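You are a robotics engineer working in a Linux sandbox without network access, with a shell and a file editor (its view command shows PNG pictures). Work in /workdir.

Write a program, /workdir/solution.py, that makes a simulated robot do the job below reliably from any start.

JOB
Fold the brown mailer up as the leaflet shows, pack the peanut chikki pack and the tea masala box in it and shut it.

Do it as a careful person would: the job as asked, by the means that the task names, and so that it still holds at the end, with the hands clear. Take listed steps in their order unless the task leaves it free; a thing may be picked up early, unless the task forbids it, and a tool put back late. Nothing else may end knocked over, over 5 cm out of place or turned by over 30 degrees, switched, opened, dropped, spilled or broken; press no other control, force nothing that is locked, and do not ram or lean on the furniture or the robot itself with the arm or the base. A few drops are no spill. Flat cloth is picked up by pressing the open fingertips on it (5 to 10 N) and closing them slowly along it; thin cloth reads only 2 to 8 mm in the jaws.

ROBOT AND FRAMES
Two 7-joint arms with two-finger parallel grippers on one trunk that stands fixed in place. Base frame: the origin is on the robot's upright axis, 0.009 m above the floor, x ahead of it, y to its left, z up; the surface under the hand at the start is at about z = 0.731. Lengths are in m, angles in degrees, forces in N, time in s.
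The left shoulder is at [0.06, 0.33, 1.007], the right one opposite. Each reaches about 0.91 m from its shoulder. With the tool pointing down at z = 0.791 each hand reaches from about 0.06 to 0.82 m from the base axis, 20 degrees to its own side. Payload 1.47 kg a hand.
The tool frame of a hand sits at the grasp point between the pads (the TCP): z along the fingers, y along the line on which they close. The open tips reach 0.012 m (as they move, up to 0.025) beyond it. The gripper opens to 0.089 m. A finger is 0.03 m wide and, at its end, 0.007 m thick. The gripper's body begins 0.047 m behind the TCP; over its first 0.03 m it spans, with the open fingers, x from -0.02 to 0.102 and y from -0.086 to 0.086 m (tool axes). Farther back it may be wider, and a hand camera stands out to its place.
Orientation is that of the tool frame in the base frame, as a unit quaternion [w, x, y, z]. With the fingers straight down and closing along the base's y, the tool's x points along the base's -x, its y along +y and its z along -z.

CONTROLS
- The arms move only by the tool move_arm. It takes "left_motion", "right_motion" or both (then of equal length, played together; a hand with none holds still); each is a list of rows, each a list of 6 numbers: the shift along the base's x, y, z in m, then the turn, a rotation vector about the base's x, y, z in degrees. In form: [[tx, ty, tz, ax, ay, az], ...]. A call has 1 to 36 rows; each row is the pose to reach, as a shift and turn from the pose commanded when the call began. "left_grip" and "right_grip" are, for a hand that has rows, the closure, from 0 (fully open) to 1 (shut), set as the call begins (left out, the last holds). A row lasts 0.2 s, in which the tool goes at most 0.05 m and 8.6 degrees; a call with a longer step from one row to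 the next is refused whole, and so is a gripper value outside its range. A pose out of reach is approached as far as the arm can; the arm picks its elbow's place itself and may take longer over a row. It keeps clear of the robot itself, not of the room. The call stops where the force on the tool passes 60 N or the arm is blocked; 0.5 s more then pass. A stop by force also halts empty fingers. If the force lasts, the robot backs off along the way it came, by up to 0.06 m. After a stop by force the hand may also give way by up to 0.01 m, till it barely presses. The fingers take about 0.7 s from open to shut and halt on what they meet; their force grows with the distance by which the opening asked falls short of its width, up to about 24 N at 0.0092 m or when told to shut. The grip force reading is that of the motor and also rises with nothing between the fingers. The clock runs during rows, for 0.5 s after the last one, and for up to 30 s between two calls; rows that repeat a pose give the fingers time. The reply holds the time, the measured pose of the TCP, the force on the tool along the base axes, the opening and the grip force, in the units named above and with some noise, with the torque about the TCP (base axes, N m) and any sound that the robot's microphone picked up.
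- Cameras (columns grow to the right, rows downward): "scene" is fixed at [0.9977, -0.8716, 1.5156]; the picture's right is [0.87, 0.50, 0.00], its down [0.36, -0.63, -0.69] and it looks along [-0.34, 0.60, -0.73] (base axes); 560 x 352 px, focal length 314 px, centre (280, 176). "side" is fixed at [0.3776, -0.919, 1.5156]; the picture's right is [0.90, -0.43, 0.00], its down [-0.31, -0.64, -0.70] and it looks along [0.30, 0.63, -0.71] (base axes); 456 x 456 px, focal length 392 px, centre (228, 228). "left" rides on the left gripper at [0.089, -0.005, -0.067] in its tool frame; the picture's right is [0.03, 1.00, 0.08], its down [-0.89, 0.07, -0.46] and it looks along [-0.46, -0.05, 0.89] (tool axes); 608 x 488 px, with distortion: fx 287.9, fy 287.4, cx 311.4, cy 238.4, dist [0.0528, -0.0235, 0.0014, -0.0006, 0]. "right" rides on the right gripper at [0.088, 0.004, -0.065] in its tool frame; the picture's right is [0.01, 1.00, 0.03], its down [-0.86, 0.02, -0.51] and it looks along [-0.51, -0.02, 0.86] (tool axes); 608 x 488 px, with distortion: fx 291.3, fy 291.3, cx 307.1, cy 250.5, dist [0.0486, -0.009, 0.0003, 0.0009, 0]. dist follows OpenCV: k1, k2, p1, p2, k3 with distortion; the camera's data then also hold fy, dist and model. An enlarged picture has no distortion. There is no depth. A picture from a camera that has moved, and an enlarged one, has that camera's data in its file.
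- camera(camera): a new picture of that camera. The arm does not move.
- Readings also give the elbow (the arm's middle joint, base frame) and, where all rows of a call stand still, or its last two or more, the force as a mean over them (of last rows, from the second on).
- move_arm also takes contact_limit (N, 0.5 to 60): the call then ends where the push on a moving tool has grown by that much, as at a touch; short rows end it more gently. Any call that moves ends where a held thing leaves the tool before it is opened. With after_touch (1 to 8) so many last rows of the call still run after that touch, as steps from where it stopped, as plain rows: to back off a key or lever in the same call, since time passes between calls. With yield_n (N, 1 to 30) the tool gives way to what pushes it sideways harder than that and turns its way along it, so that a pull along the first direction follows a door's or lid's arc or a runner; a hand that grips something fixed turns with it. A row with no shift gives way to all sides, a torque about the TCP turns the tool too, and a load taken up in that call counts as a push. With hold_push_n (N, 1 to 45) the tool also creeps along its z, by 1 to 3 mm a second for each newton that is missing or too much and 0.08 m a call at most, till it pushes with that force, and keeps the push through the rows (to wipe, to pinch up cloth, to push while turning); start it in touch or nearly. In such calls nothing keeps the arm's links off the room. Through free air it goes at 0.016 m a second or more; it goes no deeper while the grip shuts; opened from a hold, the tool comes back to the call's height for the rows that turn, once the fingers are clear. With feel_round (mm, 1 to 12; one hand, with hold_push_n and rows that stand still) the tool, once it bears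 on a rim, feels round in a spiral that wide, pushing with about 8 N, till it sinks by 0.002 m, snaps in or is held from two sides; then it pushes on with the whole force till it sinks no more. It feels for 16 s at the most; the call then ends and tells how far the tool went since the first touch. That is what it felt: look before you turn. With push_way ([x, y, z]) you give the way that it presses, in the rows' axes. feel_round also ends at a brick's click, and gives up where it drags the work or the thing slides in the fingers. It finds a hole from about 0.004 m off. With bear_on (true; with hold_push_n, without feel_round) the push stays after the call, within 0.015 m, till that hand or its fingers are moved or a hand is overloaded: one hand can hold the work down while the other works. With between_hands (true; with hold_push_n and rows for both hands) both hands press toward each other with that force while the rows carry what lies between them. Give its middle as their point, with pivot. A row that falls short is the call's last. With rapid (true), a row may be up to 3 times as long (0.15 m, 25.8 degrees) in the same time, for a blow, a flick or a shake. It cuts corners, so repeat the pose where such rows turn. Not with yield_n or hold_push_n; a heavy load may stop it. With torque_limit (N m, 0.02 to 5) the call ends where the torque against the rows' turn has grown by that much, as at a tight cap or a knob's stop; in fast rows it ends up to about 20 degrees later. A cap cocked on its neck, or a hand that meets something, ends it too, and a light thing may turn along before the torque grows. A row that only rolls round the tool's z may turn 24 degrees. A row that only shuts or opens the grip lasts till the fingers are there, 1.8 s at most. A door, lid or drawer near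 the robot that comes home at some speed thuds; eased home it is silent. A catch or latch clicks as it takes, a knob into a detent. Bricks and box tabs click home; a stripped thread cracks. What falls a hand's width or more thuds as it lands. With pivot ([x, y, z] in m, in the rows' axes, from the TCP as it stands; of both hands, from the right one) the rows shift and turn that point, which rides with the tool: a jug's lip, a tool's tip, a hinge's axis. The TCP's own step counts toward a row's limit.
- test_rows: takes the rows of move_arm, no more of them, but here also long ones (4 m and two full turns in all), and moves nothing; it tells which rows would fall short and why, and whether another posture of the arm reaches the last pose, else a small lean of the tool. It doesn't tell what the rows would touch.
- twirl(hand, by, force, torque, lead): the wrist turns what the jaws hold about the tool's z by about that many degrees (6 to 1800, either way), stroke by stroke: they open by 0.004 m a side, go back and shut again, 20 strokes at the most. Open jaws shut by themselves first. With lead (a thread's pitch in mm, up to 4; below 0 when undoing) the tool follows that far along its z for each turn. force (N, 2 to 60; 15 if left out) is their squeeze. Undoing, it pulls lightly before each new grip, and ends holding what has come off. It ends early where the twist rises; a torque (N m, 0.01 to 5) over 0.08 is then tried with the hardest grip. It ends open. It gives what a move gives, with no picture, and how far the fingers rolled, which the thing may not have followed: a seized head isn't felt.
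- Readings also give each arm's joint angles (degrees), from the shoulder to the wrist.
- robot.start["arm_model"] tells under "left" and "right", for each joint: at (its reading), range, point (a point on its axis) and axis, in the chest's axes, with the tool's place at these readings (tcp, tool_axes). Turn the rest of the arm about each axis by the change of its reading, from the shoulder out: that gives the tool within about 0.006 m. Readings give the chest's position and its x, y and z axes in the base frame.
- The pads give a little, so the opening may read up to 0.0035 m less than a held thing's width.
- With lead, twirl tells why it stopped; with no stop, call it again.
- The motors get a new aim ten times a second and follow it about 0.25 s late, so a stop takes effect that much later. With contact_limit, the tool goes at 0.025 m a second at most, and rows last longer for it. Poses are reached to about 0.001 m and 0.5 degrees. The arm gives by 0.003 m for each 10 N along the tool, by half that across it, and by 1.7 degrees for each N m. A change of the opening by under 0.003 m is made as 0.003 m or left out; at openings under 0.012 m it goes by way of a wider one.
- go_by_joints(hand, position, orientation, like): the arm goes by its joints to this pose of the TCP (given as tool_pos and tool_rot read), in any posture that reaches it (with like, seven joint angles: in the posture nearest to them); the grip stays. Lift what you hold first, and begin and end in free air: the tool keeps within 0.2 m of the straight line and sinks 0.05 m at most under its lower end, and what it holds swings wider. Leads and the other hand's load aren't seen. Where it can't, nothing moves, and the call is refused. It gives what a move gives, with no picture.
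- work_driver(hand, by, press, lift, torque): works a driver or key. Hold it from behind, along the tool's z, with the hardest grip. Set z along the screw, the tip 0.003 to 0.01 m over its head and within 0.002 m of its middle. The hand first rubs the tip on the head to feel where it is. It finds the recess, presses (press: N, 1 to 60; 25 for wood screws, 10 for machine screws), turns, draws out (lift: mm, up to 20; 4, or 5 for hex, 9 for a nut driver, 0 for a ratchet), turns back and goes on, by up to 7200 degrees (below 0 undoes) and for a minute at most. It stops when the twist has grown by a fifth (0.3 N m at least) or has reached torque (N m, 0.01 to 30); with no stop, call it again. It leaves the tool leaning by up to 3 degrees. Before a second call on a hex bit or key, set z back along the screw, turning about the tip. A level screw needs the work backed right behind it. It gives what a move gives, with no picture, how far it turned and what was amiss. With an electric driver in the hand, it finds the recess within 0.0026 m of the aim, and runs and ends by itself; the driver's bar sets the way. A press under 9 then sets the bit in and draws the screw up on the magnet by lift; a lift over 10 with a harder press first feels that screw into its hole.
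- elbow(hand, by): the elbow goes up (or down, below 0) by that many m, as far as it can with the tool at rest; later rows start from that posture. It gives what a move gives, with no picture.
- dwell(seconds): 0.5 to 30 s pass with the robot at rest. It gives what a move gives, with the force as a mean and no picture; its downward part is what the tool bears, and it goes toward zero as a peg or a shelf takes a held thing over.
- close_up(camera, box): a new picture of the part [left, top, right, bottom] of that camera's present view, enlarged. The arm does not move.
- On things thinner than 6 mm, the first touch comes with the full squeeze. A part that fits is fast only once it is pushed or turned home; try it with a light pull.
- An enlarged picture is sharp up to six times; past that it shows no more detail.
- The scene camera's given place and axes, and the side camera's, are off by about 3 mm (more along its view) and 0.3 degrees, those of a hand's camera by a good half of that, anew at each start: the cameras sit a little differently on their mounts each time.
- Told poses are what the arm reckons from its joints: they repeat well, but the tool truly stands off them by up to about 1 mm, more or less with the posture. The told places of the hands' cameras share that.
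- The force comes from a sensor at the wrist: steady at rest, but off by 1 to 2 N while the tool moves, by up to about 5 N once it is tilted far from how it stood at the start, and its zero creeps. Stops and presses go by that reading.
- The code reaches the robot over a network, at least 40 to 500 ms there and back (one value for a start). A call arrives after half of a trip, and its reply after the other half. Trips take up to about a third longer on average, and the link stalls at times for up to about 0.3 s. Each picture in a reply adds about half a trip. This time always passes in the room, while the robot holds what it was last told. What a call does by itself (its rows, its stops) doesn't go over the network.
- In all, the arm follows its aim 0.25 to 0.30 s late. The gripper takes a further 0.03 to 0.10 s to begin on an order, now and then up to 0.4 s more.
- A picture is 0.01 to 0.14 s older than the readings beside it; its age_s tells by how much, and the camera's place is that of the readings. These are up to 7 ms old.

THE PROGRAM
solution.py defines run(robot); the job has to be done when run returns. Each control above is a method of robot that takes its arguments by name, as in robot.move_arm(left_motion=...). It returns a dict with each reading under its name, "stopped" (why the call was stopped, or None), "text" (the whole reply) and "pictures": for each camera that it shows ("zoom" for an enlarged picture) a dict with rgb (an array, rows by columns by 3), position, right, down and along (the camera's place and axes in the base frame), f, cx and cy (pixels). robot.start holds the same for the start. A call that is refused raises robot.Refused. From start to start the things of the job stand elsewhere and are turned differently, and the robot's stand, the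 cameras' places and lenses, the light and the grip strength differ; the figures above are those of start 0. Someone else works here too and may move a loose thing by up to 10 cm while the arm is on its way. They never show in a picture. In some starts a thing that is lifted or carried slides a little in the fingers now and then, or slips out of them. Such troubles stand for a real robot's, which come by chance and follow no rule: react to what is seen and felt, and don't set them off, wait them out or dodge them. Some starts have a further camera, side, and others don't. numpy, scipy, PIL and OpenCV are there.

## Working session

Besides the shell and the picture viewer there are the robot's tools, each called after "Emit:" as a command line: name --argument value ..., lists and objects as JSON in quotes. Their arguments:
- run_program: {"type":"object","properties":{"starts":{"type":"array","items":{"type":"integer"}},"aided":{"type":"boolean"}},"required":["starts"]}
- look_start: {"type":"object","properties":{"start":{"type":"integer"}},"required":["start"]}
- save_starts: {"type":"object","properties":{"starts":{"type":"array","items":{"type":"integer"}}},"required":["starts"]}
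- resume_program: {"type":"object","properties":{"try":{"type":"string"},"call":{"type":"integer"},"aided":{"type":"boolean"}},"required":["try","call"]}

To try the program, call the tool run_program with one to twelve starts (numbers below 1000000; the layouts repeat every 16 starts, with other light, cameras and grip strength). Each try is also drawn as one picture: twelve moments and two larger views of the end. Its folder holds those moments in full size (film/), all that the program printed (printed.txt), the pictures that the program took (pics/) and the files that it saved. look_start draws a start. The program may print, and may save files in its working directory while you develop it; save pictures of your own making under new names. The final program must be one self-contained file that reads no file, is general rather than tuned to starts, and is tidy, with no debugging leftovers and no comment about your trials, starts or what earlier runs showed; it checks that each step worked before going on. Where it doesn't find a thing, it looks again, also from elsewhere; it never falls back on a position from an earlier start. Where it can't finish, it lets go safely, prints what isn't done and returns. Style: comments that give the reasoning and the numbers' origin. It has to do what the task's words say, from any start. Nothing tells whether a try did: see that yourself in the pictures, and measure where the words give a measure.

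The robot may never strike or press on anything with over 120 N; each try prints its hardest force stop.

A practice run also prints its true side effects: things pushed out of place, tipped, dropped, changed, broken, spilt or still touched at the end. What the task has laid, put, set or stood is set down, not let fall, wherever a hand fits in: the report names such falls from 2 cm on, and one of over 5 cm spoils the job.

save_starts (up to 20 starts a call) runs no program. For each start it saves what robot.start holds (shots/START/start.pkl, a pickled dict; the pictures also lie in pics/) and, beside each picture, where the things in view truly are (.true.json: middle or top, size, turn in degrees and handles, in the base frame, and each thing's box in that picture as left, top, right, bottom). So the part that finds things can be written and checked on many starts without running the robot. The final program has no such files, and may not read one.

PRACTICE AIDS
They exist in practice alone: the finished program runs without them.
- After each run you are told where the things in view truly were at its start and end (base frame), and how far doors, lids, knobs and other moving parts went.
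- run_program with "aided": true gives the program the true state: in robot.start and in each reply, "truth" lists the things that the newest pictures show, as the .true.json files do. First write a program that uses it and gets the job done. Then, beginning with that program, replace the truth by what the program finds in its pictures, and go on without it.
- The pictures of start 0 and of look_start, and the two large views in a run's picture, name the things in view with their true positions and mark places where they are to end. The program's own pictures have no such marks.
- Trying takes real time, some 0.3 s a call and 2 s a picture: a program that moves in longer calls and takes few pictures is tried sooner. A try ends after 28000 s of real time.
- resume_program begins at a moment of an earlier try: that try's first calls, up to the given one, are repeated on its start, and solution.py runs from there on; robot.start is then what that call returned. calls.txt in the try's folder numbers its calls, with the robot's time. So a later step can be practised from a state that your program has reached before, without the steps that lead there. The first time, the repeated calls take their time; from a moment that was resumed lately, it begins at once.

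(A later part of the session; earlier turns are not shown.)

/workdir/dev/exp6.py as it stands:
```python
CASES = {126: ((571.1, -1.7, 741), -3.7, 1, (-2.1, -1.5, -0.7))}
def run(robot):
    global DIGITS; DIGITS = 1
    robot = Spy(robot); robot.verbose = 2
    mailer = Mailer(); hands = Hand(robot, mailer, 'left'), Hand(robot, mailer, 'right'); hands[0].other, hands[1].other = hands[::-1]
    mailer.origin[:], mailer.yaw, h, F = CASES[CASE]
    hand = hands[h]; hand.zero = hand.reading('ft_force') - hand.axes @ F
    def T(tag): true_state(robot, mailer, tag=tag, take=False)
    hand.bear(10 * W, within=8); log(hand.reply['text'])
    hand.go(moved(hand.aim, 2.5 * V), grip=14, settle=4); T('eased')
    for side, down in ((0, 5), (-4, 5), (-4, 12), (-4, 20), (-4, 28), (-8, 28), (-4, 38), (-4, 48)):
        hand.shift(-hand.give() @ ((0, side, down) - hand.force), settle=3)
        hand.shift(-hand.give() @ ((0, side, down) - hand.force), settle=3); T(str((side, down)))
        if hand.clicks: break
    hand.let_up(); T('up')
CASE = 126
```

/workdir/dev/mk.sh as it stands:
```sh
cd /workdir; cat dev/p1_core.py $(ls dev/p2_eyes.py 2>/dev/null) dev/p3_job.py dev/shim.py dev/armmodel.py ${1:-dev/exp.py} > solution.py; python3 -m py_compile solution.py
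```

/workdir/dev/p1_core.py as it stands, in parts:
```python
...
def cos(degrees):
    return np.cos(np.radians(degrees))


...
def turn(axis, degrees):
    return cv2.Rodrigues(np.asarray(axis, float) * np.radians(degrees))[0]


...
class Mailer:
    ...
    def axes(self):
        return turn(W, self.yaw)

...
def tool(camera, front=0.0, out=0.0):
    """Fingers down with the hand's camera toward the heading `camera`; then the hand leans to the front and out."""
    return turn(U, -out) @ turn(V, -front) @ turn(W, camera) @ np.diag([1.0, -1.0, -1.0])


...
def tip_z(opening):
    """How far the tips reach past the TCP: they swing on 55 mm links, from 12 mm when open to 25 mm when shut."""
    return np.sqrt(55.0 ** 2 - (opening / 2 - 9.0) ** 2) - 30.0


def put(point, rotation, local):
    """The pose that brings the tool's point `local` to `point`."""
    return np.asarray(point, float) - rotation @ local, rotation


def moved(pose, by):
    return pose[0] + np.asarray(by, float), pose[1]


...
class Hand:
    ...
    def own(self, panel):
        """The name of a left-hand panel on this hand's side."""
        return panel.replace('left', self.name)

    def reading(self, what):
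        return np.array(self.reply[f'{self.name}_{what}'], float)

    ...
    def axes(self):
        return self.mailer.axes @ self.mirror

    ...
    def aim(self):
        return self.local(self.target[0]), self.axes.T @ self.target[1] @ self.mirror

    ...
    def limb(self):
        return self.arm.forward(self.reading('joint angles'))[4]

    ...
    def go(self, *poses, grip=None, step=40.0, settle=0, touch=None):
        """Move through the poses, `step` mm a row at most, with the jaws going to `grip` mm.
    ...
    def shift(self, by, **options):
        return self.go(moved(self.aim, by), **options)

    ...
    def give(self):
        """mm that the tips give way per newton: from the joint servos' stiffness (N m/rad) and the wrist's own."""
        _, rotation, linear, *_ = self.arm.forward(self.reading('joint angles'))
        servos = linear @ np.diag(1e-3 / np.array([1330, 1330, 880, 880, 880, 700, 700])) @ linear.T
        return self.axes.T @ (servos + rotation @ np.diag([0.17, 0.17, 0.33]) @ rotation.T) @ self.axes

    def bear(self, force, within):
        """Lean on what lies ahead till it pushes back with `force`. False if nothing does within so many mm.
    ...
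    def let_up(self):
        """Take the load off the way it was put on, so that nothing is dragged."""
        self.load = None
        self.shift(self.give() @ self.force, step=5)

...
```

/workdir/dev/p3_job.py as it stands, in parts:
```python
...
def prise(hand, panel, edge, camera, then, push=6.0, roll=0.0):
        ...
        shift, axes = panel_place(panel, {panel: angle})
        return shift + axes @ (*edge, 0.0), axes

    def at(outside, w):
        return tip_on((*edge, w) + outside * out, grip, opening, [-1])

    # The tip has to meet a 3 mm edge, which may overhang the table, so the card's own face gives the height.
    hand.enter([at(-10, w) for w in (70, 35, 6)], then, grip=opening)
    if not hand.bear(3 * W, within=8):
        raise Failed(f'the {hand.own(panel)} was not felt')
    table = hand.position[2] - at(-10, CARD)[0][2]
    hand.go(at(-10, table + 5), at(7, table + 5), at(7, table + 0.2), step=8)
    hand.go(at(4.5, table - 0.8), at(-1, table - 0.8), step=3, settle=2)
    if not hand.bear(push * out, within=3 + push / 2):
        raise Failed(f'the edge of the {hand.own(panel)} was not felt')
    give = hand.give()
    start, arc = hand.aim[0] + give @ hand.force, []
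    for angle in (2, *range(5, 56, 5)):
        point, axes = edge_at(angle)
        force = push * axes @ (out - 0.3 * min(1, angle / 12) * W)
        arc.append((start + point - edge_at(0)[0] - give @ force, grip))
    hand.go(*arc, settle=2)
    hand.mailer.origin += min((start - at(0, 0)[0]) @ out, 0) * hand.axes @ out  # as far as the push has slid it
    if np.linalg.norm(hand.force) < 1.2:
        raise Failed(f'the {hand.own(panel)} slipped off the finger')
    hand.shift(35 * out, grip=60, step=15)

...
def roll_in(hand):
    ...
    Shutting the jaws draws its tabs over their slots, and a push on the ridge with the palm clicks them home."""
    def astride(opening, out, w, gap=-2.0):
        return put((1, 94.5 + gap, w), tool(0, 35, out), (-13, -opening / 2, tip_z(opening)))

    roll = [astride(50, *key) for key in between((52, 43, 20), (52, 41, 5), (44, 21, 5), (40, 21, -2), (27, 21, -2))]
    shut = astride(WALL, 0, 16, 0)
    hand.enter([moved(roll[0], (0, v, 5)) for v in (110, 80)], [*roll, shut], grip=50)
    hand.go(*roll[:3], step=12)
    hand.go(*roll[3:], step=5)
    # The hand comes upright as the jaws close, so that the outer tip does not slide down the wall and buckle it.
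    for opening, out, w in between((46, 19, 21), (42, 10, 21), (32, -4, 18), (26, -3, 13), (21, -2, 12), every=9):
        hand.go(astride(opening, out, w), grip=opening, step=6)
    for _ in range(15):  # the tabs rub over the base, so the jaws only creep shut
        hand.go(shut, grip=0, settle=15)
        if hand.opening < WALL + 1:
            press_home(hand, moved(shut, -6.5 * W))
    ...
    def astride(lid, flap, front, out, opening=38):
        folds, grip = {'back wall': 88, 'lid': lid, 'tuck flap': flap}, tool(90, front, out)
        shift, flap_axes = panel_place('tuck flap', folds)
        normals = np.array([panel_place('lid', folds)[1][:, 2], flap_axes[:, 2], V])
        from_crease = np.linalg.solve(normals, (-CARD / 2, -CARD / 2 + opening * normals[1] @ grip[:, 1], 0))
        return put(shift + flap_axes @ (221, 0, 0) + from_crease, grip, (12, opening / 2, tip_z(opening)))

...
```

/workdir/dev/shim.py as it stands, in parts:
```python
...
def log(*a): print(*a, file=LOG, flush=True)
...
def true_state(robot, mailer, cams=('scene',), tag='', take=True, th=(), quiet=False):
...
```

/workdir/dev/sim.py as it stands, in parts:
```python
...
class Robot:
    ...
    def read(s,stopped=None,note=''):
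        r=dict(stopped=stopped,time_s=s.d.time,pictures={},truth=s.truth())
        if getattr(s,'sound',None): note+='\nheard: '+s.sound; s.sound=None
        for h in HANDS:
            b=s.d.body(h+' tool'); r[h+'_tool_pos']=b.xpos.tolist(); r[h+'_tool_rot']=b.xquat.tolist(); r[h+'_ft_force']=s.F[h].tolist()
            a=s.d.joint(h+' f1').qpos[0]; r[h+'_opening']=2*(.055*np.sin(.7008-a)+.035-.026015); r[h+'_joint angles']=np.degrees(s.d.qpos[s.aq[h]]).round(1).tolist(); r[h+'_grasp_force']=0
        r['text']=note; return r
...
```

```bash
cd /workdir && cut -c1-200 runs/051_start126/log.txt | grep -v "^left_\|^chest\|joint\|elbow"
```

```text
#2  bear r [-3.6 89.8 41.9] F [ 1.7 -0.1  5.9] o9.2  
#3  bear r [-3.7 89.8 41.8] F [0.4 0.2 9.7] o9.2  
time_s: 744.4
right_tool_pos: [0.5616, -0.0911, 0.7828]
right_tool_rot: [0.011, 0.952, -0.033, 0.303]
right_ft_force: [0.8, -0.1, 9.5]
right_mean force: [0.52, 0.04, 9.67]
right_wrist_torque: [-0.13, -0.82, -0.16]
right_opening: 0.0092
right_grasp_force: 26.1
#4  run<<module> r [-4.3 89.8 40. ] F [ 0.  -2.5  6.4] o14.4  
  TRUTH eased #5 bw=91.4 fw=86.3 riw=108.2 row=89.9 rwt=68.7 | [571.5  -1.1 741. ] -4.0
#6  run r [-4.3 89.9 39.9] F [ 1.  -0.2  5.2] o14.4  
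#7  run r [-4.4 89.9 39.9] F [-1.  -0.1  5.8] o14.4  
  TRUTH (0, 5) #8 bw=91.4 fw=86.3 riw=107.6 row=89.8 rwt=69.5 | [571.5  -1.  741. ] -4.0
#9  run r [-4.4 90.  40. ] F [ 0.  -3.9  5.2] o14.4  
#10  run r [-4.4 90.1 40. ] F [-0.1 -3.7  5.1] o14.4  
  TRUTH (-4, 5) #11 bw=91.4 fw=86.4 riw=107.5 row=89.8 rwt=69.5 | [571.5  -1.  741. ] -4.0
#12  run r [-4.4 90.1 39.6] F [ 1.3 -4.8 10.5] o14.4  
#13  run r [-4.4 90.1 39.6] F [ 0.1 -3.3 11.6] o14.4  
  TRUTH (-4, 12) #14 bw=91.4 fw=86.5 riw=107.5 row=89.8 rwt=69.6 | [571.5  -1.  741. ] -4.0
#15  run r [-4.7 90.1 39.3] F [-1.3 -4.  18.9] o14.4  
#16  run r [-4.7 90.2 39.3] F [ 2.  -5.3 18.2] o14.4  
  TRUTH (-4, 20) #17 bw=91.4 fw=86.6 riw=107.3 row=89.7 rwt=69.8 | [571.5  -1.  741. ] -4.0
#18  run r [-4.8 90.1 39. ] F [-0.5 -3.4 27.5] o14.4  
#19  run r [-4.8 90.1 39. ] F [-0.5 -3.3 27.5] o14.4  
  TRUTH (-4, 28) #20 bw=91.4 fw=86.7 riw=107.2 row=89.7 rwt=69.9 | [571.5  -1.  741. ] -4.0
#21  run r [-4.9 90.2 39. ] F [ 1.4 -8.2 27.7] o14.4  
#22  run r [-4.9 90.3 39. ] F [ 1.3 -8.1 27.9] o14.4  
  TRUTH (-8, 28) #23 bw=91.4 fw=86.8 riw=107.1 row=89.7 rwt=69.9 | [571.4  -1.  741. ] -4.0
#24  run r [-4.9 90.2 38.8] F [-1.7 -3.9 35.9] o14.4  
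#25  run r [-4.9 89.9 38.6] F [-1.4 -3.3 38.6] o14.4  
  TRUTH (-4, 38) #26 bw=91.4 fw=86.9 riw=106.4 row=89.7 rwt=70.6 | [571.4  -1.1 741. ] -4.0
#27  run r [-4.8 90.1 38.7] F [-2.9 -7.6 43.3] o14.4  
#28  run r [-4.7 90.2 38.8] F [-3.7 -6.7 45.6] o14.4  
  TRUTH (-4, 48) #29 bw=91.4 fw=87.1 riw=106.9 row=89.7 rwt=70.1 | [571.4  -1.1 741. ] -4.0
#30  let_up r [-6.8 89.7 39.2] F [ 3.2  5.7 12.6] o14.4  
  TRUTH up #31 bw=91.4 fw=87.2 riw=107.4 row=89.8 rwt=69.6 | [570.4  -0.8 741. ] -4.5
```

```bash
cd /workdir && python3 - <<'EOF'
s=open('dev/exp6.py').read()
a=s.index("    def T(tag)"); b=s.index("CASE = 126")
s=s[:a]+'''    robot.verbose = 0
    def T(tag):
        th = true_state(robot, mailer, take=False, quiet=True); o, t, i = [th[hand.own(n)]['now'] for n in ('left outer wall', 'left wall top', 'left inner wall')]
        log(tag, hand.position, 'F', hand.force, 'o%.1f g%.0f' % (hand.opening, hand.reading('grasp_force')), o, t, i, 'tab v %.2f' % (93 + 63 * cos(o) + 7.3 * cos(o + t) + 64 * cos(o + t + i)), 'clicks', hand.clicks)
    for o in (12, 11.3, 10.6, 10, 9.4, 0):
        hand.go(hand.aim, grip=16, settle=3)
        hand.bear(8 * W, within=8)
        hand.go(hand.aim, grip=o, settle=8); T('closed to %s' % o)
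        hand.bear(25 * W, within=8); T('   25')
        if hand.clicks: break
        hand.let_up()
    hand.let_up(); T('up')
    hand.go(hand.aim, grip=0, settle=8); T('shut')
    hand.go(moved(hand.aim, 5 * W), grip=20, settle=8); T('open')
'''+s[b:]
open('dev/exp6.py','w').write(s)
EOF
sh dev/mk.sh dev/exp6.py
```

```text
(no output)
```

Emit:
resume_program --try "048_start126" --call 340 --aided true

```text
start 126: the program ran to its end; ended at 811 s after 56 calls; force stops 0; side effects: parcel left front ear is still touched; parcel left back ear is still touched; parcel right inner is still touched; parcel front is still touched; picture: runs/052_start126/film.png
truly, at the start (base frame, m): brown mailer middle [0.576, 0.008, 0.743], turned -89.0 degrees; peanut chikki pack middle [0.544, 0.288, 0.75], turned -70.0 degrees; brown mailer inside top [0.58, 0.008, 0.745], turned -89.0 degrees; tea masala box middle [0.619, -0.283, 0.751], turned -91.0 degrees; brown mailer left front ear middle [0.49, 0.12, 0.743], turned to -0.0 degrees (shut 90.0, open 0.0); brown mailer left inner wall middle [0.572, 0.202, 0.743], turned to 0.0 degrees (shut 90.0, open 0.0); brown mailer left wall top middle [0.572, 0.168, 0.743], turned to 0.0 degrees (shut 90.0, open 0.0); brown mailer left outer wall middle [0.573, 0.133, 0.743], turned to -0.0 degrees (shut 90.0, open 0.0); brown mailer front wall middle [0.491, 0.006, 0.743], turned to -0.0 degrees (shut 90.0, open 0.0); brown mailer left back ear middle [0.658, 0.124, 0.743], turned to 0.0 degrees (shut 90.0, open 0.0)
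truly, at the end (base frame, m): brown mailer middle [0.569, 0.001, 0.743], turned -94.0 degrees; peanut chikki pack middle [0.659, 0.28, 0.75], turned -71.0 degrees; brown mailer inside top [0.573, 0.001, 0.745], turned -94.0 degrees; tea masala box middle [0.653, -0.299, 0.751], turned -91.0 degrees; brown mailer right inner wall middle [0.563, -0.081, 0.778], turned to 104.2 degrees (shut 90.0, open 0.0); brown mailer right outer wall middle [0.563, -0.092, 0.775], turned to 89.7 degrees (shut 90.0, open 0.0); brown mailer right wall top middle [0.563, -0.089, 0.808], turned to 67.6 degrees (shut 90.0, open 0.0); brown mailer left front ear middle [0.545, 0.093, 0.773], turned to 90.7 degrees (shut 90.0, open 0.0); brown mailer left back ear middle [0.605, 0.089, 0.773], turned to 90.5 degrees (shut 90.0, open 0.0); brown mailer left outer wall middle [0.578, 0.126, 0.743], turned to 0.4 degrees (shut 90.0, open 0.0); brown mailer left wall top middle [0.58, 0.161, 0.744], turned to -0.0 degrees (shut 90.0, open 0.0); brown mailer right lid wing middle [0.614, -0.107, 0.859], turned to 0.1 degrees (shut 90.0, open 0.0); brown mailer front wall middle [0.515, 0.005, 0.775], turned to 89.9 degrees (shut 90.0, open 0.0); brown mailer left lid wing middle [0.628, 0.102, 0.859], turned to 0.8 degrees (shut 90.0, open 0.0); brown mailer back wall middle [0.622, -0.003, 0.775], turned to 91.4 degrees (shut 90.0, open 0.0); brown mailer left inner wall middle [0.583, 0.195, 0.744], turned to -0.0 degrees (shut 90.0, open 0.0)
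truly, parts that move: brown mailer left front ear turns from 90 (shut) to 0 (open) degrees: -0 at the start, -0 to 90.7 on the way, 90.7 at the end; brown mailer left inner wall turns from 90 (shut) to 0 (open) degrees: 0 at the start, 0 to 0 on the way, -0 at the end; brown mailer left wall top turns from 90 (shut) to 0 (open) degrees: 0 at the start, 0 to 0 on the way, -0 at the end; brown mailer left outer wall turns from 90 (shut) to 0 (open) degrees: -0 at the start, -0 to 0.4 on the way, 0.4 at the end; brown mailer front wall turns from 90 (shut) to 0 (open) degrees: -0 at the start, -0 to 89.9 on the way, 89.9 at the end; brown mailer left back ear turns from 90 (shut) to 0 (open) degrees: 0 at the start, 0 to 90.5 on the way, 90.5 at the end; brown mailer right inner wall turns from 90 (shut) to 0 (open) degrees: 112.7 at the start, 103.9 to 112.7 on the way, 104.2 at the end; brown mailer right outer wall turns from 90 (shut) to 0 (open) degrees: 90.1 at the start, 89.6 to 90.1 on the way, 89.7 at the end
```

```bash
cd /workdir && cut -c1-200 runs/052_start126/log.txt
```

```text
closed to 12 [-3.9 88.1 39.8] F [-0.8  0.2  8.6] o13.3 g3 89.8 69.7 106.2 tab v 81.58 clicks 0
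   25 [-4.  88.3 39.2] F [ 0.3  0.3 23.5] o13.3 g2 89.7 69.9 106.1 tab v 81.69 clicks 0
closed to 11.3 [-4.1 87.9 39.6] F [-2.   0.6  8.5] o14.0 g5 89.7 70.1 105.3 tab v 81.01 clicks 0
   25 [-4.1 88.  39.5] F [-1.   0.3 22.2] o13.7 g5 89.7 70.2 105.3 tab v 81.12 clicks 0
closed to 10.6 [-4.  88.1 39.8] F [ 0.7 -0.1  6.4] o13.3 g6 89.7 69.8 106.0 tab v 81.47 clicks 0
   25 [-4.  88.2 39.7] F [-0.9  0.8 25.4] o13.3 g6 89.7 69.9 106.1 tab v 81.69 clicks 0
closed to 10 [-4.1 88.  39.9] F [ 0.1 -0.1  8.3] o13.3 g8 89.7 69.6 106.6 tab v 81.93 clicks 0
   25 [-4.1 88.2 39.9] F [-0.6 -0.8 24. ] o12.7 g7 89.7 69.7 106.7 tab v 82.14 clicks 0
closed to 9.4 [-3.9 88.4 39.8] F [ 0.9 -0.4  8.1] o12.0 g7 89.8 69.6 107.9 tab v 83.37 clicks 0
   25 [-3.9 88.4 39.8] F [-0.6  0.3 22.4] o11.6 g6 89.8 69.7 107.9 tab v 83.48 clicks 0
closed to 0 [-3.9 89.6 39.9] F [-1.2  0.4  8.2] o9.2 g26 90.0 68.9 111.2 tab v 86.30 clicks 0
   25 [-6.2 88.8 39.4] F [-0.5 -3.5 24.9] o9.6 g26 90.0 69.6 110.5 tab v 86.27 clicks 0
up [-7.3 88.  40. ] F [ 1.8 -0.4  1.2] o9.2 g26 90.0 68.5 111.5 tab v 86.21 clicks 0
shut [-7.5 87.6 40.3] F [3.2 1.  2.2] o9.2 g26 90.1 67.8 112.2 tab v 86.24 clicks 0
open [-6.3 86.3 44.6] F [-0.6 -1.  -0.9] o20.4 g1 89.7 67.6 104.2 tab v 77.14 clicks 0
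```

```bash
cd /workdir && python3 - <<'EOF'
s=open('dev/exp6.py').read()
a=s.index("    for o in (12"); b=s.index("CASE = 126")
s=s[:a]+'''    hand.bear(3 * W, within=8)
    for o in (10.2, 10.8):
        hand.go(hand.aim, grip=o, settle=8); T('closed to %s' % o); t0 = hand.reading('wrist_torque'); f0 = hand.force
        for f in (8, 16, 24, 32, 40, 48, 56):
            for k in range(2): hand.shift(-.9 * hand.give() @ (f * W - hand.force), settle=3)
            T('   %d arm %s' % (f, hand.axes.T @ (hand.reading('wrist_torque') - t0) / (hand.force - f0)[2] * 1000))
            if hand.clicks: break
        hand.go(hand.aim, settle=20); T('   wait')
        hand.let_up(); T('up')
        if hand.clicks: break
'''+s[b:]
open('dev/exp6.py','w').write(s)
EOF
sh dev/mk.sh dev/exp6.py
```

```text
(no output)
```

Emit:
resume_program --try "048_start126" --call 340 --aided true

```text
start 126: the program crashed; ended at 768 s after 23 calls; force stops 0; side effects: parcel left front ear is still touched; parcel left back ear is still touched; parcel right side is still touched; parcel right roll is still touched; parcel right inner is still touched; picture: runs/053_start126/film.png
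truly, at the start (base frame, m): brown mailer middle [0.576, 0.008, 0.743], turned -89.0 degrees; peanut chikki pack middle [0.544, 0.288, 0.75], turned -70.0 degrees; brown mailer inside top [0.58, 0.008, 0.745], turned -89.0 degrees; tea masala box middle [0.619, -0.283, 0.751], turned -91.0 degrees; brown mailer left front ear middle [0.49, 0.12, 0.743], turned to -0.0 degrees (shut 90.0, open 0.0); brown mailer left inner wall middle [0.572, 0.202, 0.743], turned to 0.0 degrees (shut 90.0, open 0.0); brown mailer left wall top middle [0.572, 0.168, 0.743], turned to 0.0 degrees (shut 90.0, open 0.0); brown mailer left outer wall middle [0.573, 0.133, 0.743], turned to -0.0 degrees (shut 90.0, open 0.0); brown mailer front wall middle [0.491, 0.006, 0.743], turned to -0.0 degrees (shut 90.0, open 0.0); brown mailer left back ear middle [0.658, 0.124, 0.743], turned to 0.0 degrees (shut 90.0, open 0.0)
truly, at the end (base frame, m): brown mailer middle [0.571, -0.001, 0.743], turned -95.0 degrees; peanut chikki pack middle [0.659, 0.28, 0.75], turned -71.0 degrees; brown mailer inside top [0.575, -0.001, 0.745], turned -95.0 degrees; tea masala box middle [0.653, -0.299, 0.751], turned -91.0 degrees; brown mailer right inner wall middle [0.564, -0.087, 0.778], turned to 109.1 degrees (shut 90.0, open 0.0); brown mailer right outer wall middle [0.563, -0.094, 0.775], turned to 89.8 degrees (shut 90.0, open 0.0); brown mailer left front ear middle [0.546, 0.091, 0.774], turned to 90.2 degrees (shut 90.0, open 0.0); brown mailer right wall top middle [0.564, -0.091, 0.808], turned to 69.4 degrees (shut 90.0, open 0.0); brown mailer left back ear middle [0.607, 0.086, 0.773], turned to 90.0 degrees (shut 90.0, open 0.0); brown mailer left outer wall middle [0.581,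 0.124, 0.744], turned to 0.6 degrees (shut 90.0, open 0.0); brown mailer left wall top middle [0.583, 0.158, 0.744], turned to 0.0 degrees (shut 90.0, open 0.0); brown mailer right lid wing middle [0.615, -0.11, 0.859], turned to 0.1 degrees (shut 90.0, open 0.0); brown mailer left lid wing middle [0.631, 0.1, 0.859], turned to 0.8 degrees (shut 90.0, open 0.0); brown mailer front wall middle [0.515, 0.003, 0.774], turned to 87.4 degrees (shut 90.0, open 0.0); brown mailer back wall middle [0.624, -0.005, 0.775], turned to 91.3 degrees (shut 90.0, open 0.0); brown mailer left inner wall middle [0.586, 0.193, 0.744], turned to 0.0 degrees (shut 90.0, open 0.0)
truly, parts that move: brown mailer left front ear turns from 90 (shut) to 0 (open) degrees: -0 at the start, -0 to 90.5 on the way, 90.2 at the end; brown mailer left inner wall turns from 90 (shut) to 0 (open) degrees: 0 at the start, 0 to 0 on the way, 0 at the end; brown mailer left wall top turns from 90 (shut) to 0 (open) degrees: 0 at the start, 0 to 0 on the way, 0 at the end; brown mailer left outer wall turns from 90 (shut) to 0 (open) degrees: -0 at the start, -0 to 0.6 on the way, 0.6 at the end; brown mailer front wall turns from 90 (shut) to 0 (open) degrees: -0 at the start, -0 to 87.4 on the way, 87.4 at the end; brown mailer left back ear turns from 90 (shut) to 0 (open) degrees: 0 at the start, 0 to 90.2 on the way, 90 at the end; brown mailer right inner wall turns from 90 (shut) to 0 (open) degrees: 112.7 at the start, 108 to 113.5 on the way, 109.1 at the end; brown mailer right outer wall turns from 90 (shut) to 0 (open) degrees: 90.1 at the start, 89.7 to 90.1 on the way, 89.8 at the end
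Traceback (most recent call last):
  File "solution.py", line 1501, in run
    for k in range(2): hand.shift(-.9 * hand.give() @ (f * W - hand.force), settle=3)
                       ~~~~~~~~~~^^^^^^^^^^^^^^^^^^^^^^^^^^^^^^^^^^^^^^^^^^^^^^^^^^^^
  File "solution.py", line 366, in shift
    return self.go(moved(self.aim, by), **options)
           ~~~~~~~^^^^^^^^^^^^^^^^^^^^^^^^^^^^^^^^
  File "solution.py", line 1387, in g
    r = f(self, *a, **k); fr = sys._getframe(1); names = []
  File "solution.py", line 355, in go
    raise Failed(f'the {self.name} hand was stopped')
<run_path>.Failed: the right hand was stopped
```

```bash
cd /workdir && cut -c1-200 runs/053_start126/log.txt
```

```text
closed to 10.2 [-6.  88.6 41.9] F [ 0.3 -1.  -1. ] o10.8 g1 90.0 67.0 111.8 tab v 84.94 clicks 0
   8 arm [ -0.1 -37.7  -2.4] [-6.1 88.8 40. ] F [0.9 0.1 7.5] o10.8 g1 89.9 69.3 109.4 tab v 84.72 clicks 0
   16 arm [ -3.3 -32.6  -4.2] [-6.1 88.8 39.7] F [-0.4 -0.3 15.5] o10.8 g1 89.9 69.4 109.3 tab v 84.72 clicks 0
   24 arm [ -3.3 -38.   -4.8] [-6.1 88.7 39.3] F [ 1.9 -1.  22.1] o10.8 g1 89.9 69.5 109.2 tab v 84.71 clicks 0
   32 arm [ -1.7 -35.5  -2.8] [-6.1 88.7 39. ] F [-1.2  0.6 31.6] o10.8 g1 89.8 69.8 108.7 tab v 84.48 clicks 0
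   40 arm [ -2.6 -36.3  -3.5] [-6.1 88.7 38.8] F [-0.3 -0.  39.1] o10.8 g2 89.8 70.2 108.2 tab v 84.35 clicks 0
   48 arm [ -2.3 -41.8  -4.6] [-6.1 88.8 38.8] F [-5.1 -4.6 44.2] o10.8 g1 89.8 69.8 108.6 tab v 84.37 clicks 0
  NOTE #24 'stopped in row 4 (right hand): the arm was blocked; the com ['stopped in row 4 (right hand): the arm was blocked; the commanded pose is now the measured one']
```

```bash
cd /workdir && for f in $(grep -l "click" runs/0[0-3][0-9]_*/log.txt | head -4); do echo == $f; grep -m1 -B9 -A3 "heard: click" $f | cut -c1-210; done
```

```text
== runs/027_start2/log.txt
#5  run r [-12.5  89.5  47.6] F [-1.7  1.8 16. ] o10  
  TRUTH  #6 bw=89.6 fw=86.8 lbe=90.0 lfe=89.9 llw=25.8 rbe=90.0 riw=109.7 row=90.4 rwt=70.4 | [557.  118.  749.7] -5.5
#7  run<<module> r [-12.1  89.9  44.7] F [-2.8  0.6  8.8] o10  
  TRUTH  #8 bw=89.7 fw=87.0 lbe=89.9 lfe=89.8 llw=25.8 rbe=90.0 riw=106.6 row=90.4 rwt=73.5 | [557.2 117.9 749.7] -5.2
#9  let_up r [-12.2  89.8  44.7] F [-0.3 -0.2  1.3] o10  
  TRUTH  #10 bw=89.7 fw=87.0 lbe=89.9 lfe=89.8 llw=25.8 rbe=90.0 riw=106.5 row=90.4 rwt=73.7 | [557.2 117.9 749.7] -5.3
#11  run<<module> r [-14.8  89.9  40.9] F [-0.1 -3.6 -3.9] o40  
  TRUTH  #12 bw=89.7 fw=87.0 lbe=89.9 lfe=89.8 llw=25.8 rbe=89.8 riw=104.5 row=89.8 rwt=74.6 | [557.  118.1 749.7] -5.5
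#13  run r [-25.3  90.1 100.6] F [ 0.2 -3.5 -3.9] o40  
#14  run<<module> r [-12.2  90.7  95.5] F [ 0.6 -3.9 -1.3] o0 ['heard: click, click'] 
#15  bear r [-12.2  90.5  95.2] F [-0.8  0.4  2.8] o0  
  TRUTH  #16 bw=89.8 fw=87.1 lbe=89.9 lfe=89.8 llw=25.8 rbe=89.6 riw=99.0 row=89.8 rwt=80.3 | [557.  118.1 749.7] -5.5
#17  bear r [-12.5  90.2  94.8] F [-1.8 -0.  17.9] o0  
== runs/031_start12/log.txt
#70  lock_inner_wall<run r [-2.  82.5 46.8] F [0.9 0.5 0.5] o20  
#71  lock_inner_wall<run r [-2.1 86.4 47.7] F [ 0.8 -2.8  1. ] o15  
  TRUTH shut #72 fw=84 lbe=90 lfe=90 llw=3 rbe=90 rfe=90 riw=101 row=90 rwt=72 | [595.6 -20.6 736.5] 7.8
#73  lock_inner_wall<run r [-2.5 88.9 47.2] F [ 5.5 -3.6  4.2] o10  
  TRUTH shut #74 fw=84 lbe=90 lfe=90 llw=3 rbe=90 rfe=90 riw=110 row=90 rwt=70 | [595.3 -20.6 736.5] 7.8
  TRUTH preload #76 fw=84 lbe=90 lfe=90 llw=3 rbe=90 rfe=90 riw=110 row=90 rwt=71 | [595.3 -20.6 736.5] 7.8
  TRUTH preload #79 fw=85 lbe=89 lfe=89 llw=3 rbe=90 rfe=90 riw=105 row=90 rwt=75 | [595.3 -20.6 736.5] 7.8
#80  lock_inner_wall<run r [-2.3 89.1 45.9] F [ 0.5 -1.2  0.3] o10  
  TRUTH eased #81 fw=85 lbe=90 lfe=90 llw=3 rbe=90 rfe=90 riw=104 row=90 rwt=76 | [595.3 -20.8 736.5] 7.8
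#82  bear r [-3.8 88.5 37.5] F [ 6.3  0.9 28.5] o10 ['heard: click, click'] 
  TRUTH down #84 fw=85 lbe=89 lfe=89 llw=3 rbe=90 rfe=90 riw=93 row=90 rwt=87 | [595.3 -20.8 736.5] 7.8
#86  lock_inner_wall<run r [-0.8 86.7 40.9] F [ 0.2 -0.2  0.3] o24  
  TRUTH open #87 fw=85 lbe=90 lfe=89 llw=3 rbe=90 rfe=90 riw=93 row=90 rwt=86 | [596.3 -20.3 736.5] 8.4
== runs/036_start14/log.txt
#230  lock_inner_wall<run r [-2.  81.8 54.1] F [-0.8  3.7  3. ] o44  
#231  lock_inner_wall<run r [-2.1 78.1 51.6] F [-0.3  2.8  2.5] o42  
#232  lock_inner_wall<run r [-2.1 77.7 49.1] F [-0.7  3.5  3.5] o36  
#233  lock_inner_wall<run r [-1.6 78.6 45.7] F [0.6 6.3 2.4] o31  
#238  lock_inner_wall<run r [-0.8 81.3 42.7] F [0.6 3.2 4.3] o26  
#239  lock_inner_wall<run r [-1.1 82.5 43.1] F [0.  1.2 5.3] o23  
#240  lock_inner_wall<run r [-2.4 89.6 43.8] F [ 0.7 -2.4 -0.1] o9  
#243  lock_inner_wall<run r [-2.9 89.5 42.4] F [-1.1 -0.3  0.5] o10  
#244  lock_inner_wall<run r [-2.5 89.5 42.5] F [-0.7 -0.5  0.3] o10  
#246  bear r [-4.3 93.4 37.2] F [ 0.6 -3.   6.2] o10 ['heard: click, click', 'stopped in row 7 (right hand): the force on the tool passed its limit at 75 N (the readings are from after the stop); the commanded 
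#249  lock_inner_wall<run r [-1.9 91.8 41.3] F [0.5 0.4 0.2] o24  
#251 swing_to look<see_mailer r [-44.3 146.5 329.6] F [0.2 0.5 0.3] o24  
#252  look<see_mailer r [-44.1 146.2 330. ] F [0.5 0.3 0.2] o89  
== runs/036_start15/log.txt
#228  lock_inner_wall<run l [-1.8 82.  53.6] F [0.6 2.8 0. ] o46  
#229  lock_inner_wall<run l [-2.  79.3 50.9] F [-0.7  2.7  1.2] o42  
#230  lock_inner_wall<run l [-2.3 78.3 48.9] F [0.6 3.1 1.3] o36  
#233  lock_inner_wall<run l [-2.2 79.3 46.9] F [-1.2  5.6  3.8] o32  
#234  lock_inner_wall<run l [-1.3 82.7 45.4] F [-1.7  5.   7.4] o24  
#235  lock_inner_wall<run l [-1.4 83.9 42.2] F [-1.   3.6  4.3] o21  
#236  lock_inner_wall<run l [-2.4 90.  43.6] F [ 2.9  1.9 -0.2] o10  
#240  lock_inner_wall<run l [-2.6 89.9 42. ] F [-0.1 -1.4 -0.4] o10  
#241  lock_inner_wall<run l [-2.3 90.1 42.1] F [ 0.5 -1.6 -0.3] o10  
#242  bear l [-3.  90.  36.4] F [ 1.  -0.8 43.2] o11 ['heard: click, click'] 
#245  lock_inner_wall<run l [-2.  89.9 37.3] F [-0.2  0.2  1.6] o24  
#247 swing_to look<see_mailer l [-93.7 121.  329.9] F [ 0.6 -0.7 -0.6] o24  
#248  look<see_mailer l [-93.7 120.6 329.5] F [ 0.6 -0.7 -0.6] o89  
```

```bash
cd /workdir && python3 - <<'EOF'
s=open('dev/exp6.py').read()
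a=s.index("    hand.bear(3 * W, within=8)"); b=s.index("CASE = 126")
s=s[:a]+'''    hand.go(hand.aim, grip=13, settle=4); T('eased')
    hand.bear(10 * W, within=10); T('10')
    (position, rotation), ridge = hand.aim, np.array([0, 87, 68]) + hand.aim[0] - hand.position
    for a in range(1, 11):
        hand.go((ridge + turn(U, a) @ (position - ridge), turn(U, a) @ rotation), settle=2); T('roll %d' % a)
        if hand.clicks: break
    hand.bear(25 * W, within=10); T('25')
    hand.let_up(); T('up')
    hand.go(moved(hand.aim, 5 * W), grip=24, settle=8); T('open')
'''+s[b:]
s=s.replace("(-2.1, -1.5, -0.7))}", "(-2.1, -1.5, -0.7)), 117: ((598.6, -7.7, 748.8), -.4, 0, (-.1, -3.2, -.8))}")
s=s.replace("CASES[CASE]", "CASES[117 if robot.start['left_opening'] > .006 else 126]")
open('dev/exp6.py','w').write(s)
EOF
sh dev/mk.sh dev/exp6.py
```

```text
(no output)
```

Emit:
resume_program --try "048_start126" --call 340 --aided true

```text
start 126: the program ran to its end; ended at 775 s after 42 calls; force stops 0; side effects: parcel left front ear is still touched; parcel left back ear is still touched; parcel right roll is still touched; parcel right inner is still touched; picture: runs/054_start126/film.png
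truly, at the start (base frame, m): brown mailer middle [0.576, 0.008, 0.743], turned -89.0 degrees; peanut chikki pack middle [0.544, 0.288, 0.75], turned -70.0 degrees; brown mailer inside top [0.58, 0.008, 0.745], turned -89.0 degrees; tea masala box middle [0.619, -0.283, 0.751], turned -91.0 degrees; brown mailer left front ear middle [0.49, 0.12, 0.743], turned to -0.0 degrees (shut 90.0, open 0.0); brown mailer left inner wall middle [0.572, 0.202, 0.743], turned to 0.0 degrees (shut 90.0, open 0.0); brown mailer left wall top middle [0.572, 0.168, 0.743], turned to 0.0 degrees (shut 90.0, open 0.0); brown mailer left outer wall middle [0.573, 0.133, 0.743], turned to -0.0 degrees (shut 90.0, open 0.0); brown mailer front wall middle [0.491, 0.006, 0.743], turned to -0.0 degrees (shut 90.0, open 0.0); brown mailer left back ear middle [0.658, 0.124, 0.743], turned to 0.0 degrees (shut 90.0, open 0.0)
truly, at the end (base frame, m): brown mailer middle [0.573, -0.002, 0.744], turned -93.0 degrees; peanut chikki pack middle [0.659, 0.28, 0.75], turned -71.0 degrees; brown mailer inside top [0.577, -0.002, 0.745], turned -93.0 degrees; tea masala box middle [0.653, -0.299, 0.751], turned -91.0 degrees; brown mailer right outer wall middle [0.568, -0.095, 0.776], turned to 90.0 degrees (shut 90.0, open 0.0); brown mailer right inner wall middle [0.568, -0.088, 0.779], turned to 111.1 degrees (shut 90.0, open 0.0); brown mailer left front ear middle [0.547, 0.092, 0.774], turned to 84.5 degrees (shut 90.0, open 0.0); brown mailer right wall top middle [0.568, -0.091, 0.808], turned to 68.8 degrees (shut 90.0, open 0.0); brown mailer left back ear middle [0.608, 0.089, 0.773], turned to 84.6 degrees (shut 90.0, open 0.0); brown mailer left outer wall middle [0.58, 0.123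, 0.743], turned to 0.4 degrees (shut 90.0, open 0.0); brown mailer left wall top middle [0.582, 0.158, 0.743], turned to -0.0 degrees (shut 90.0, open 0.0); brown mailer right lid wing middle [0.62, -0.109, 0.86], turned to 0.1 degrees (shut 90.0, open 0.0); brown mailer left lid wing middle [0.631, 0.101, 0.859], turned to 0.8 degrees (shut 90.0, open 0.0); brown mailer front wall middle [0.518, 0.002, 0.775], turned to 88.2 degrees (shut 90.0, open 0.0); brown mailer left inner wall middle [0.584, 0.192, 0.744], turned to -0.0 degrees (shut 90.0, open 0.0); brown mailer back wall middle [0.626, -0.004, 0.775], turned to 91.3 degrees (shut 90.0, open 0.0)
truly, parts that move: brown mailer left front ear turns from 90 (shut) to 0 (open) degrees: -0 at the start, -0 to 89.9 on the way, 84.5 at the end; brown mailer left inner wall turns from 90 (shut) to 0 (open) degrees: 0 at the start, 0 to 0 on the way, -0 at the end; brown mailer left wall top turns from 90 (shut) to 0 (open) degrees: 0 at the start, 0 to 0 on the way, -0 at the end; brown mailer left outer wall turns from 90 (shut) to 0 (open) degrees: -0 at the start, -0 to 0.4 on the way, 0.4 at the end; brown mailer front wall turns from 90 (shut) to 0 (open) degrees: -0 at the start, -0 to 88.2 on the way, 88.2 at the end; brown mailer left back ear turns from 90 (shut) to 0 (open) degrees: 0 at the start, 0 to 89.8 on the way, 84.6 at the end; brown mailer right inner wall turns from 90 (shut) to 0 (open) degrees: 112.7 at the start, 107.5 to 112.7 on the way, 111.1 at the end; brown mailer right outer wall turns from 90 (shut) to 0 (open) degrees: 90.1 at the start, 89.8 to 90.1 on the way, 90 at the end
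```

```bash
cd /workdir && cut -c1-200 runs/054_start126/log.txt
```

```text
eased [-3.2 89.5 43.1] F [ 0.2 -0.6 -0.5] o13.7 g1 89.9 67.7 109.5 tab v 83.12 clicks 0
10 [-3.6 89.2 39.6] F [-1.  -0.7  8.4] o13.3 g0 89.8 69.6 107.5 tab v 82.93 clicks 0
roll 1 [-3.6 89.4 39.7] F [-1.4  0.2  9.2] o14.0 g1 89.8 69.6 107.5 tab v 82.93 clicks 0
roll 2 [-3.6 89.4 39.8] F [-0.3 -1.3  8.4] o14.4 g3 89.8 69.6 107.7 tab v 83.15 clicks 0
roll 3 [-3.6 89.7 39.8] F [-0.7 -0.3  8.4] o14.4 g3 89.9 69.5 108.4 tab v 83.82 clicks 0
roll 4 [-3.5 89.7 40. ] F [-1.1 -0.4  8. ] o14.4 g3 89.9 69.3 109.3 tab v 84.61 clicks 0
roll 5 [-3.5 90.2 40. ] F [ 0.1 -2.   7.4] o14.0 g2 90.0 69.5 110.5 tab v 86.16 clicks 0
roll 6 [-3.4 90.1 40.1] F [-2.2 -1.7  8.4] o14.4 g3 90.0 69.5 110.5 tab v 86.16 clicks 0
roll 7 [-3.4 89.8 40.2] F [-1.2 -3.2  8. ] o14.4 g3 90.0 69.5 110.5 tab v 86.16 clicks 0
roll 8 [-3.5 89.3 40.3] F [-1.6 -3.   7.7] o14.8 g3 90.0 69.5 110.5 tab v 86.16 clicks 0
roll 9 [-3.5 89.3 40.4] F [ 0.1 -4.5  7.5] o15.6 g4 90.0 69.5 110.6 tab v 86.27 clicks 0
roll 10 [-3.6 89.2 40.5] F [-1.  -5.9  7.2] o16.4 g7 90.0 69.3 110.7 tab v 86.17 clicks 0
#27  bear r [-3.6 89.2 40.5] F [ 0.1 -3.7 11.9] o16.0 ['right hand out of reach, approached as far as the arm can: row 2 (row 2: the arm would meet the other arm; short by 0.004 m and 0.0 degrees)'] 
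#28  bear r [-3.6 89.2 40.5] F [-0.  -3.7 12. ] o16.0 ['right hand out of reach, approached as far as the arm can: row 1 (row 1: the arm would meet the other arm; short by 0.004 m and 0.0 degrees)'] 
#29  bear r [-3.6 89.2 40.4] F [ 0.  -3.9 12. ] o16.4 ['right hand out of reach, approached as far as the arm can: row 1 (row 1: the arm would meet the other arm; short by 0.004 m and 0.0 degrees)'] 
#30  bear r [-3.6 89.2 40.4] F [ 0.1 -3.8 11.8] o16.4 ['right hand out of reach, approached as far as the arm can: row 1 (row 1: the arm would meet the other arm; short by 0.004 m and 0.0 degrees)'] 
#31  bear r [-3.6 89.2 40.4] F [-0.1 -4.  11.8] o16.4 ['right hand out of reach, approached as far as the arm can: row 1 (row 1: the arm would meet the other arm; short by 0.004 m and 0.0 degrees)'] 
#32  bear r [-3.6 89.2 40.4] F [ 0.  -3.9 11.9] o16.4 ['right hand out of reach, approached as far as the arm can: row 1 (row 1: the arm would meet the other arm; short by 0.004 m and 0.0 degrees)'] 
#33  bear r [-3.6 89.2 40.4] F [-0.  -3.8 11.7] o16.4 ['right hand out of reach, approached as far as the arm can: row 1 (row 1: the arm would meet the other arm; short by 0.004 m and 0.0 degrees)'] 
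#34  bear r [-3.6 89.2 40.4] F [-0.  -3.8 11.9] o16.4 ['right hand out of reach, approached as far as the arm can: row 1 (row 1: the arm would meet the other arm; short by 0.004 m and 0.0 degrees)'] 
#35  bear r [-3.6 89.2 40.4] F [-0.1 -3.9 11.9] o16.4 ['right hand out of reach, approached as far as the arm can: row 1 (row 1: the arm would meet the other arm; short by 0.004 m and 0.0 degrees)'] 
#36  bear r [-3.6 89.2 40.4] F [ 0.  -3.9 11.8] o16.4 ['right hand out of reach, approached as far as the arm can: row 1 (row 1: the arm would meet the other arm; short by 0.004 m and 0.0 degrees)'] 
#37  bear r [-3.6 89.2 40.4] F [-0.1 -3.8 11.6] o16.4 ['right hand out of reach, approached as far as the arm can: row 1 (row 1: the arm would meet the other arm; short by 0.004 m and 0.0 degrees)'] 
#38  bear r [-3.6 89.2 40.4] F [-0.  -3.7 11.8] o16.4 ['right hand out of reach, approached as far as the arm can: row 1 (row 1: the arm would meet the other arm; short by 0.004 m and 0.0 degrees)'] 
#38 BEAR run r [-3.6 89.2 40.4] [ 0.  0. 25.] F [-0.  -3.7 11.8] False o16.4 
25 [-3.6 89.2 40.4] F [-0.  -3.7 11.8] o16.4 g7 90.0 69.3 110.7 tab v 86.17 clicks 0
#40  let_up r [-3.6 89.2 40.4] F [-0.1 -3.7 12. ] o16.4 ['right hand out of reach, approached as far as the arm can: row 1 (row 1: the arm would meet the other arm; short by 0.004 m and 0.0 degrees)']
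up [-3.6 89.2 40.4] F [-0.1 -3.7 12. ] o16.4 g6 90.0 69.3 110.7 tab v 86.17 clicks 0
#42  run<<module> r [-2.  93.7 41.6] F [-1.6 -9.7  0.5] o25.2 ['the right forearm leant on something, up to 47 N', 'hardest press of base, trunk or arm so far: 47 N'] 
open [-2.  93.7 41.6] F [-1.6 -9.7  0.5] o25.2 g3 90.0 68.9 111.1 tab v 86.19 clicks 0
```

```bash
cd /workdir && python3 - <<'EOF'
s=open('dev/exp6.py').read()
a=s.index("    hand.go(hand.aim, grip=13"); b=s.index("CASE = 126")
s=s[:a]+'''    def astride(opening, out, w, gap=-2.0):
        return put((1, 94.5 + gap, w), tool(0, 35, out), (-13, -opening / 2, tip_z(opening)))
    log('gap', np.linalg.norm(hand.limb()[:, None] - hand.other.limb(), axis=2).min(1), hand.position)
    hand.go((hand.position, tool(0, 35, -2)), grip=14, settle=4); T('eased')
    hand.bear(10 * W, within=10); T('10')
    log('gap', np.linalg.norm(hand.limb()[:, None] - hand.other.limb(), axis=2).min(1), hand.give())
    down = hand.aim; up = moved(down, hand.give() @ hand.force + 2.5 * W); log(down[0], up[0])
    for dv in np.arange(0.3, 4.5, 0.3):
        hand.go(*[moved(p, dv * V) for p in (up, up, up, down, down)]); T('tap %.1f' % dv)
        if hand.clicks: break
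    hand.bear(25 * W, within=10); T('25')
    hand.let_up(); T('up')
    hand.go(moved(hand.aim, 5 * W), grip=24, settle=8); T('open')
'''+s[b:]
open('dev/exp6.py','w').write(s)
EOF
sh dev/mk.sh dev/exp6.py
```

```text
(no output)
```

Emit:
resume_program --try "048_start126" --call 340 --aided true

```text
start 126: the program ran to its end; ended at 781 s after 42 calls; force stops 0; side effects: parcel left front ear is still touched; parcel left back ear is still touched; picture: runs/055_start126/film.png
truly, at the start (base frame, m): brown mailer middle [0.576, 0.008, 0.743], turned -89.0 degrees; peanut chikki pack middle [0.544, 0.288, 0.75], turned -70.0 degrees; brown mailer inside top [0.58, 0.008, 0.745], turned -89.0 degrees; tea masala box middle [0.619, -0.283, 0.751], turned -91.0 degrees; brown mailer left front ear middle [0.49, 0.12, 0.743], turned to -0.0 degrees (shut 90.0, open 0.0); brown mailer left inner wall middle [0.572, 0.202, 0.743], turned to 0.0 degrees (shut 90.0, open 0.0); brown mailer left wall top middle [0.572, 0.168, 0.743], turned to 0.0 degrees (shut 90.0, open 0.0); brown mailer left outer wall middle [0.573, 0.133, 0.743], turned to -0.0 degrees (shut 90.0, open 0.0); brown mailer front wall middle [0.491, 0.006, 0.743], turned to -0.0 degrees (shut 90.0, open 0.0); brown mailer left back ear middle [0.658, 0.124, 0.743], turned to 0.0 degrees (shut 90.0, open 0.0)
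truly, at the end (base frame, m): brown mailer middle [0.572, -0.002, 0.744], turned -93.0 degrees; peanut chikki pack middle [0.659, 0.28, 0.75], turned -71.0 degrees; brown mailer inside top [0.576, -0.002, 0.746], turned -93.0 degrees; tea masala box middle [0.653, -0.299, 0.751], turned -91.0 degrees; brown mailer right inner wall middle [0.567, -0.088, 0.779], turned to 109.5 degrees (shut 90.0, open 0.0); brown mailer right outer wall middle [0.566, -0.095, 0.777], turned to 89.9 degrees (shut 90.0, open 0.0); brown mailer left front ear middle [0.546, 0.09, 0.774], turned to 89.3 degrees (shut 90.0, open 0.0); brown mailer right wall top middle [0.567, -0.091, 0.809], turned to 69.5 degrees (shut 90.0, open 0.0); brown mailer left back ear middle [0.607, 0.087, 0.773], turned to 89.4 degrees (shut 90.0, open 0.0); brown mailer left outer wall middle [0.58, 0.123, 0.743], turned to 0.5 degrees (shut 90.0, open 0.0); brown mailer left wall top middle [0.582, 0.158, 0.743], turned to -0.0 degrees (shut 90.0, open 0.0); brown mailer right lid wing middle [0.618, -0.109, 0.861], turned to 0.1 degrees (shut 90.0, open 0.0); brown mailer left lid wing middle [0.63, 0.101, 0.859], turned to 0.8 degrees (shut 90.0, open 0.0); brown mailer front wall middle [0.517, 0.002, 0.775], turned to 88.2 degrees (shut 90.0, open 0.0); brown mailer back wall middle [0.625, -0.005, 0.776], turned to 91.4 degrees (shut 90.0, open 0.0); brown mailer left inner wall middle [0.584, 0.192, 0.743], turned to -0.0 degrees (shut 90.0, open 0.0)
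truly, parts that move: brown mailer left front ear turns from 90 (shut) to 0 (open) degrees: -0 at the start, -0 to 89.9 on the way, 89.3 at the end; brown mailer left inner wall turns from 90 (shut) to 0 (open) degrees: 0 at the start, 0 to 0 on the way, -0 at the end; brown mailer left wall top turns from 90 (shut) to 0 (open) degrees: 0 at the start, 0 to 0 on the way, -0 at the end; brown mailer left outer wall turns from 90 (shut) to 0 (open) degrees: -0 at the start, -0 to 0.5 on the way, 0.5 at the end; brown mailer front wall turns from 90 (shut) to 0 (open) degrees: -0 at the start, -0 to 88.2 on the way, 88.2 at the end; brown mailer left back ear turns from 90 (shut) to 0 (open) degrees: 0 at the start, 0 to 89.8 on the way, 89.4 at the end; brown mailer right inner wall turns from 90 (shut) to 0 (open) degrees: 112.7 at the start, 107.3 to 112.7 on the way, 109.5 at the end; brown mailer right outer wall turns from 90 (shut) to 0 (open) degrees: 90.1 at the start, 89.8 to 90.1 on the way, 89.9 at the end
```

```bash
cd /workdir && cut -c1-200 runs/055_start126/log.txt
```

```text
gap [409.6 358.  290.5 224.8 162.9 111.3 182.8 182.  181.4] [-3.  89.7 42.6]
eased [-3.2 89.4 43. ] F [-0.3 -0.8 -0.5] o14.4 g1 89.9 67.5 109.9 tab v 83.36 clicks 0
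10 [-3.7 89.2 39.5] F [ 0.4 -0.2  8.7] o14.4 g0 89.8 69.6 107.7 tab v 83.15 clicks 0
gap [407.8 353.  285.4 219.4 157.3 105.7 178.2 178.5 178.9] [[ 0.5  0.1  0.1]
 [ 0.1  0.8 -0.1]
 [ 0.1 -0.1  0.6]]
[-4.4 89.2 33.7] [-3.1 88.4 41.6]
tap 0.3 [-3.4 89.  39.6] F [ 0.6 -0.9  8.5] o14.4 g0 89.8 69.7 107.4 tab v 82.92 clicks 0
tap 0.6 [-3.2 88.9 39.7] F [ 0.4 -1.2  8.3] o14.4 g0 89.8 69.6 107.4 tab v 82.81 clicks 0
tap 0.9 [-3.2 89.  39.7] F [ 0.6 -1.7  7.9] o14.4 g1 89.8 69.6 107.4 tab v 82.81 clicks 0
tap 1.2 [-3.5 89.2 39.8] F [-1.  -1.9  7.3] o14.4 g0 89.8 69.6 107.5 tab v 82.93 clicks 0
tap 1.5 [-3.1 89.4 40. ] F [ 0.9 -3.   8.1] o14.8 g2 89.8 69.6 107.5 tab v 82.93 clicks 0
tap 1.8 [-3.4 89.7 40.2] F [-1.6 -2.1  8.5] o14.8 g1 89.8 69.6 107.7 tab v 83.15 clicks 0
tap 2.1 [-3.5 89.9 40.1] F [-1.8 -1.9  9.4] o14.8 g1 89.8 69.6 107.9 tab v 83.37 clicks 0
tap 2.4 [-3.6 90.1 40.2] F [-0.7 -3.3  8.7] o14.4 g1 89.8 69.5 108.2 tab v 83.60 clicks 0
tap 2.7 [-3.8 90.4 40.1] F [-0.4 -3.3  8.7] o14.8 g1 89.8 69.5 108.5 tab v 83.93 clicks 0
tap 3.0 [-3.9 90.7 40. ] F [-1.2 -2.4  9.7] o14.4 g1 89.9 69.4 108.9 tab v 84.27 clicks 0
tap 3.3 [-3.9 91.3 40. ] F [-1.5 -2.5  9.2] o14.4 g1 89.9 69.3 109.3 tab v 84.61 clicks 0
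tap 3.6 [-3.9 91.6 40.1] F [-1.2 -2.6  9.1] o14.8 g0 89.9 69.2 109.7 tab v 84.95 clicks 0
tap 3.9 [-3.7 91.9 40. ] F [-1.3 -2.9  9.3] o14.4 g1 89.9 69.3 110.0 tab v 85.39 clicks 0
tap 4.2 [-3.6 92.  40. ] F [-1.7 -2.3  9.2] o14.4 g1 89.9 69.3 110.2 tab v 85.62 clicks 0
tap 4.5 [-3.6 92.4 40. ] F [-1.4 -2.5  9.4] o14.4 g1 90.0 69.2 110.6 tab v 85.95 clicks 0
25 [-3.7 92.3 39.1] F [ 0.7 -0.4 23. ] o14.4 g1 89.9 70.9 108.4 tab v 85.32 clicks 0
up [-3.7 92.4 39.8] F [-1.9  0.9  4.1] o14.8 g2 89.9 70.5 109.2 tab v 85.79 clicks 0
open [-3.6 90.2 42.9] F [-0.6  0.  -0.7] o23.7 g0 89.9 69.5 109.5 tab v 85.05 clicks 0
```

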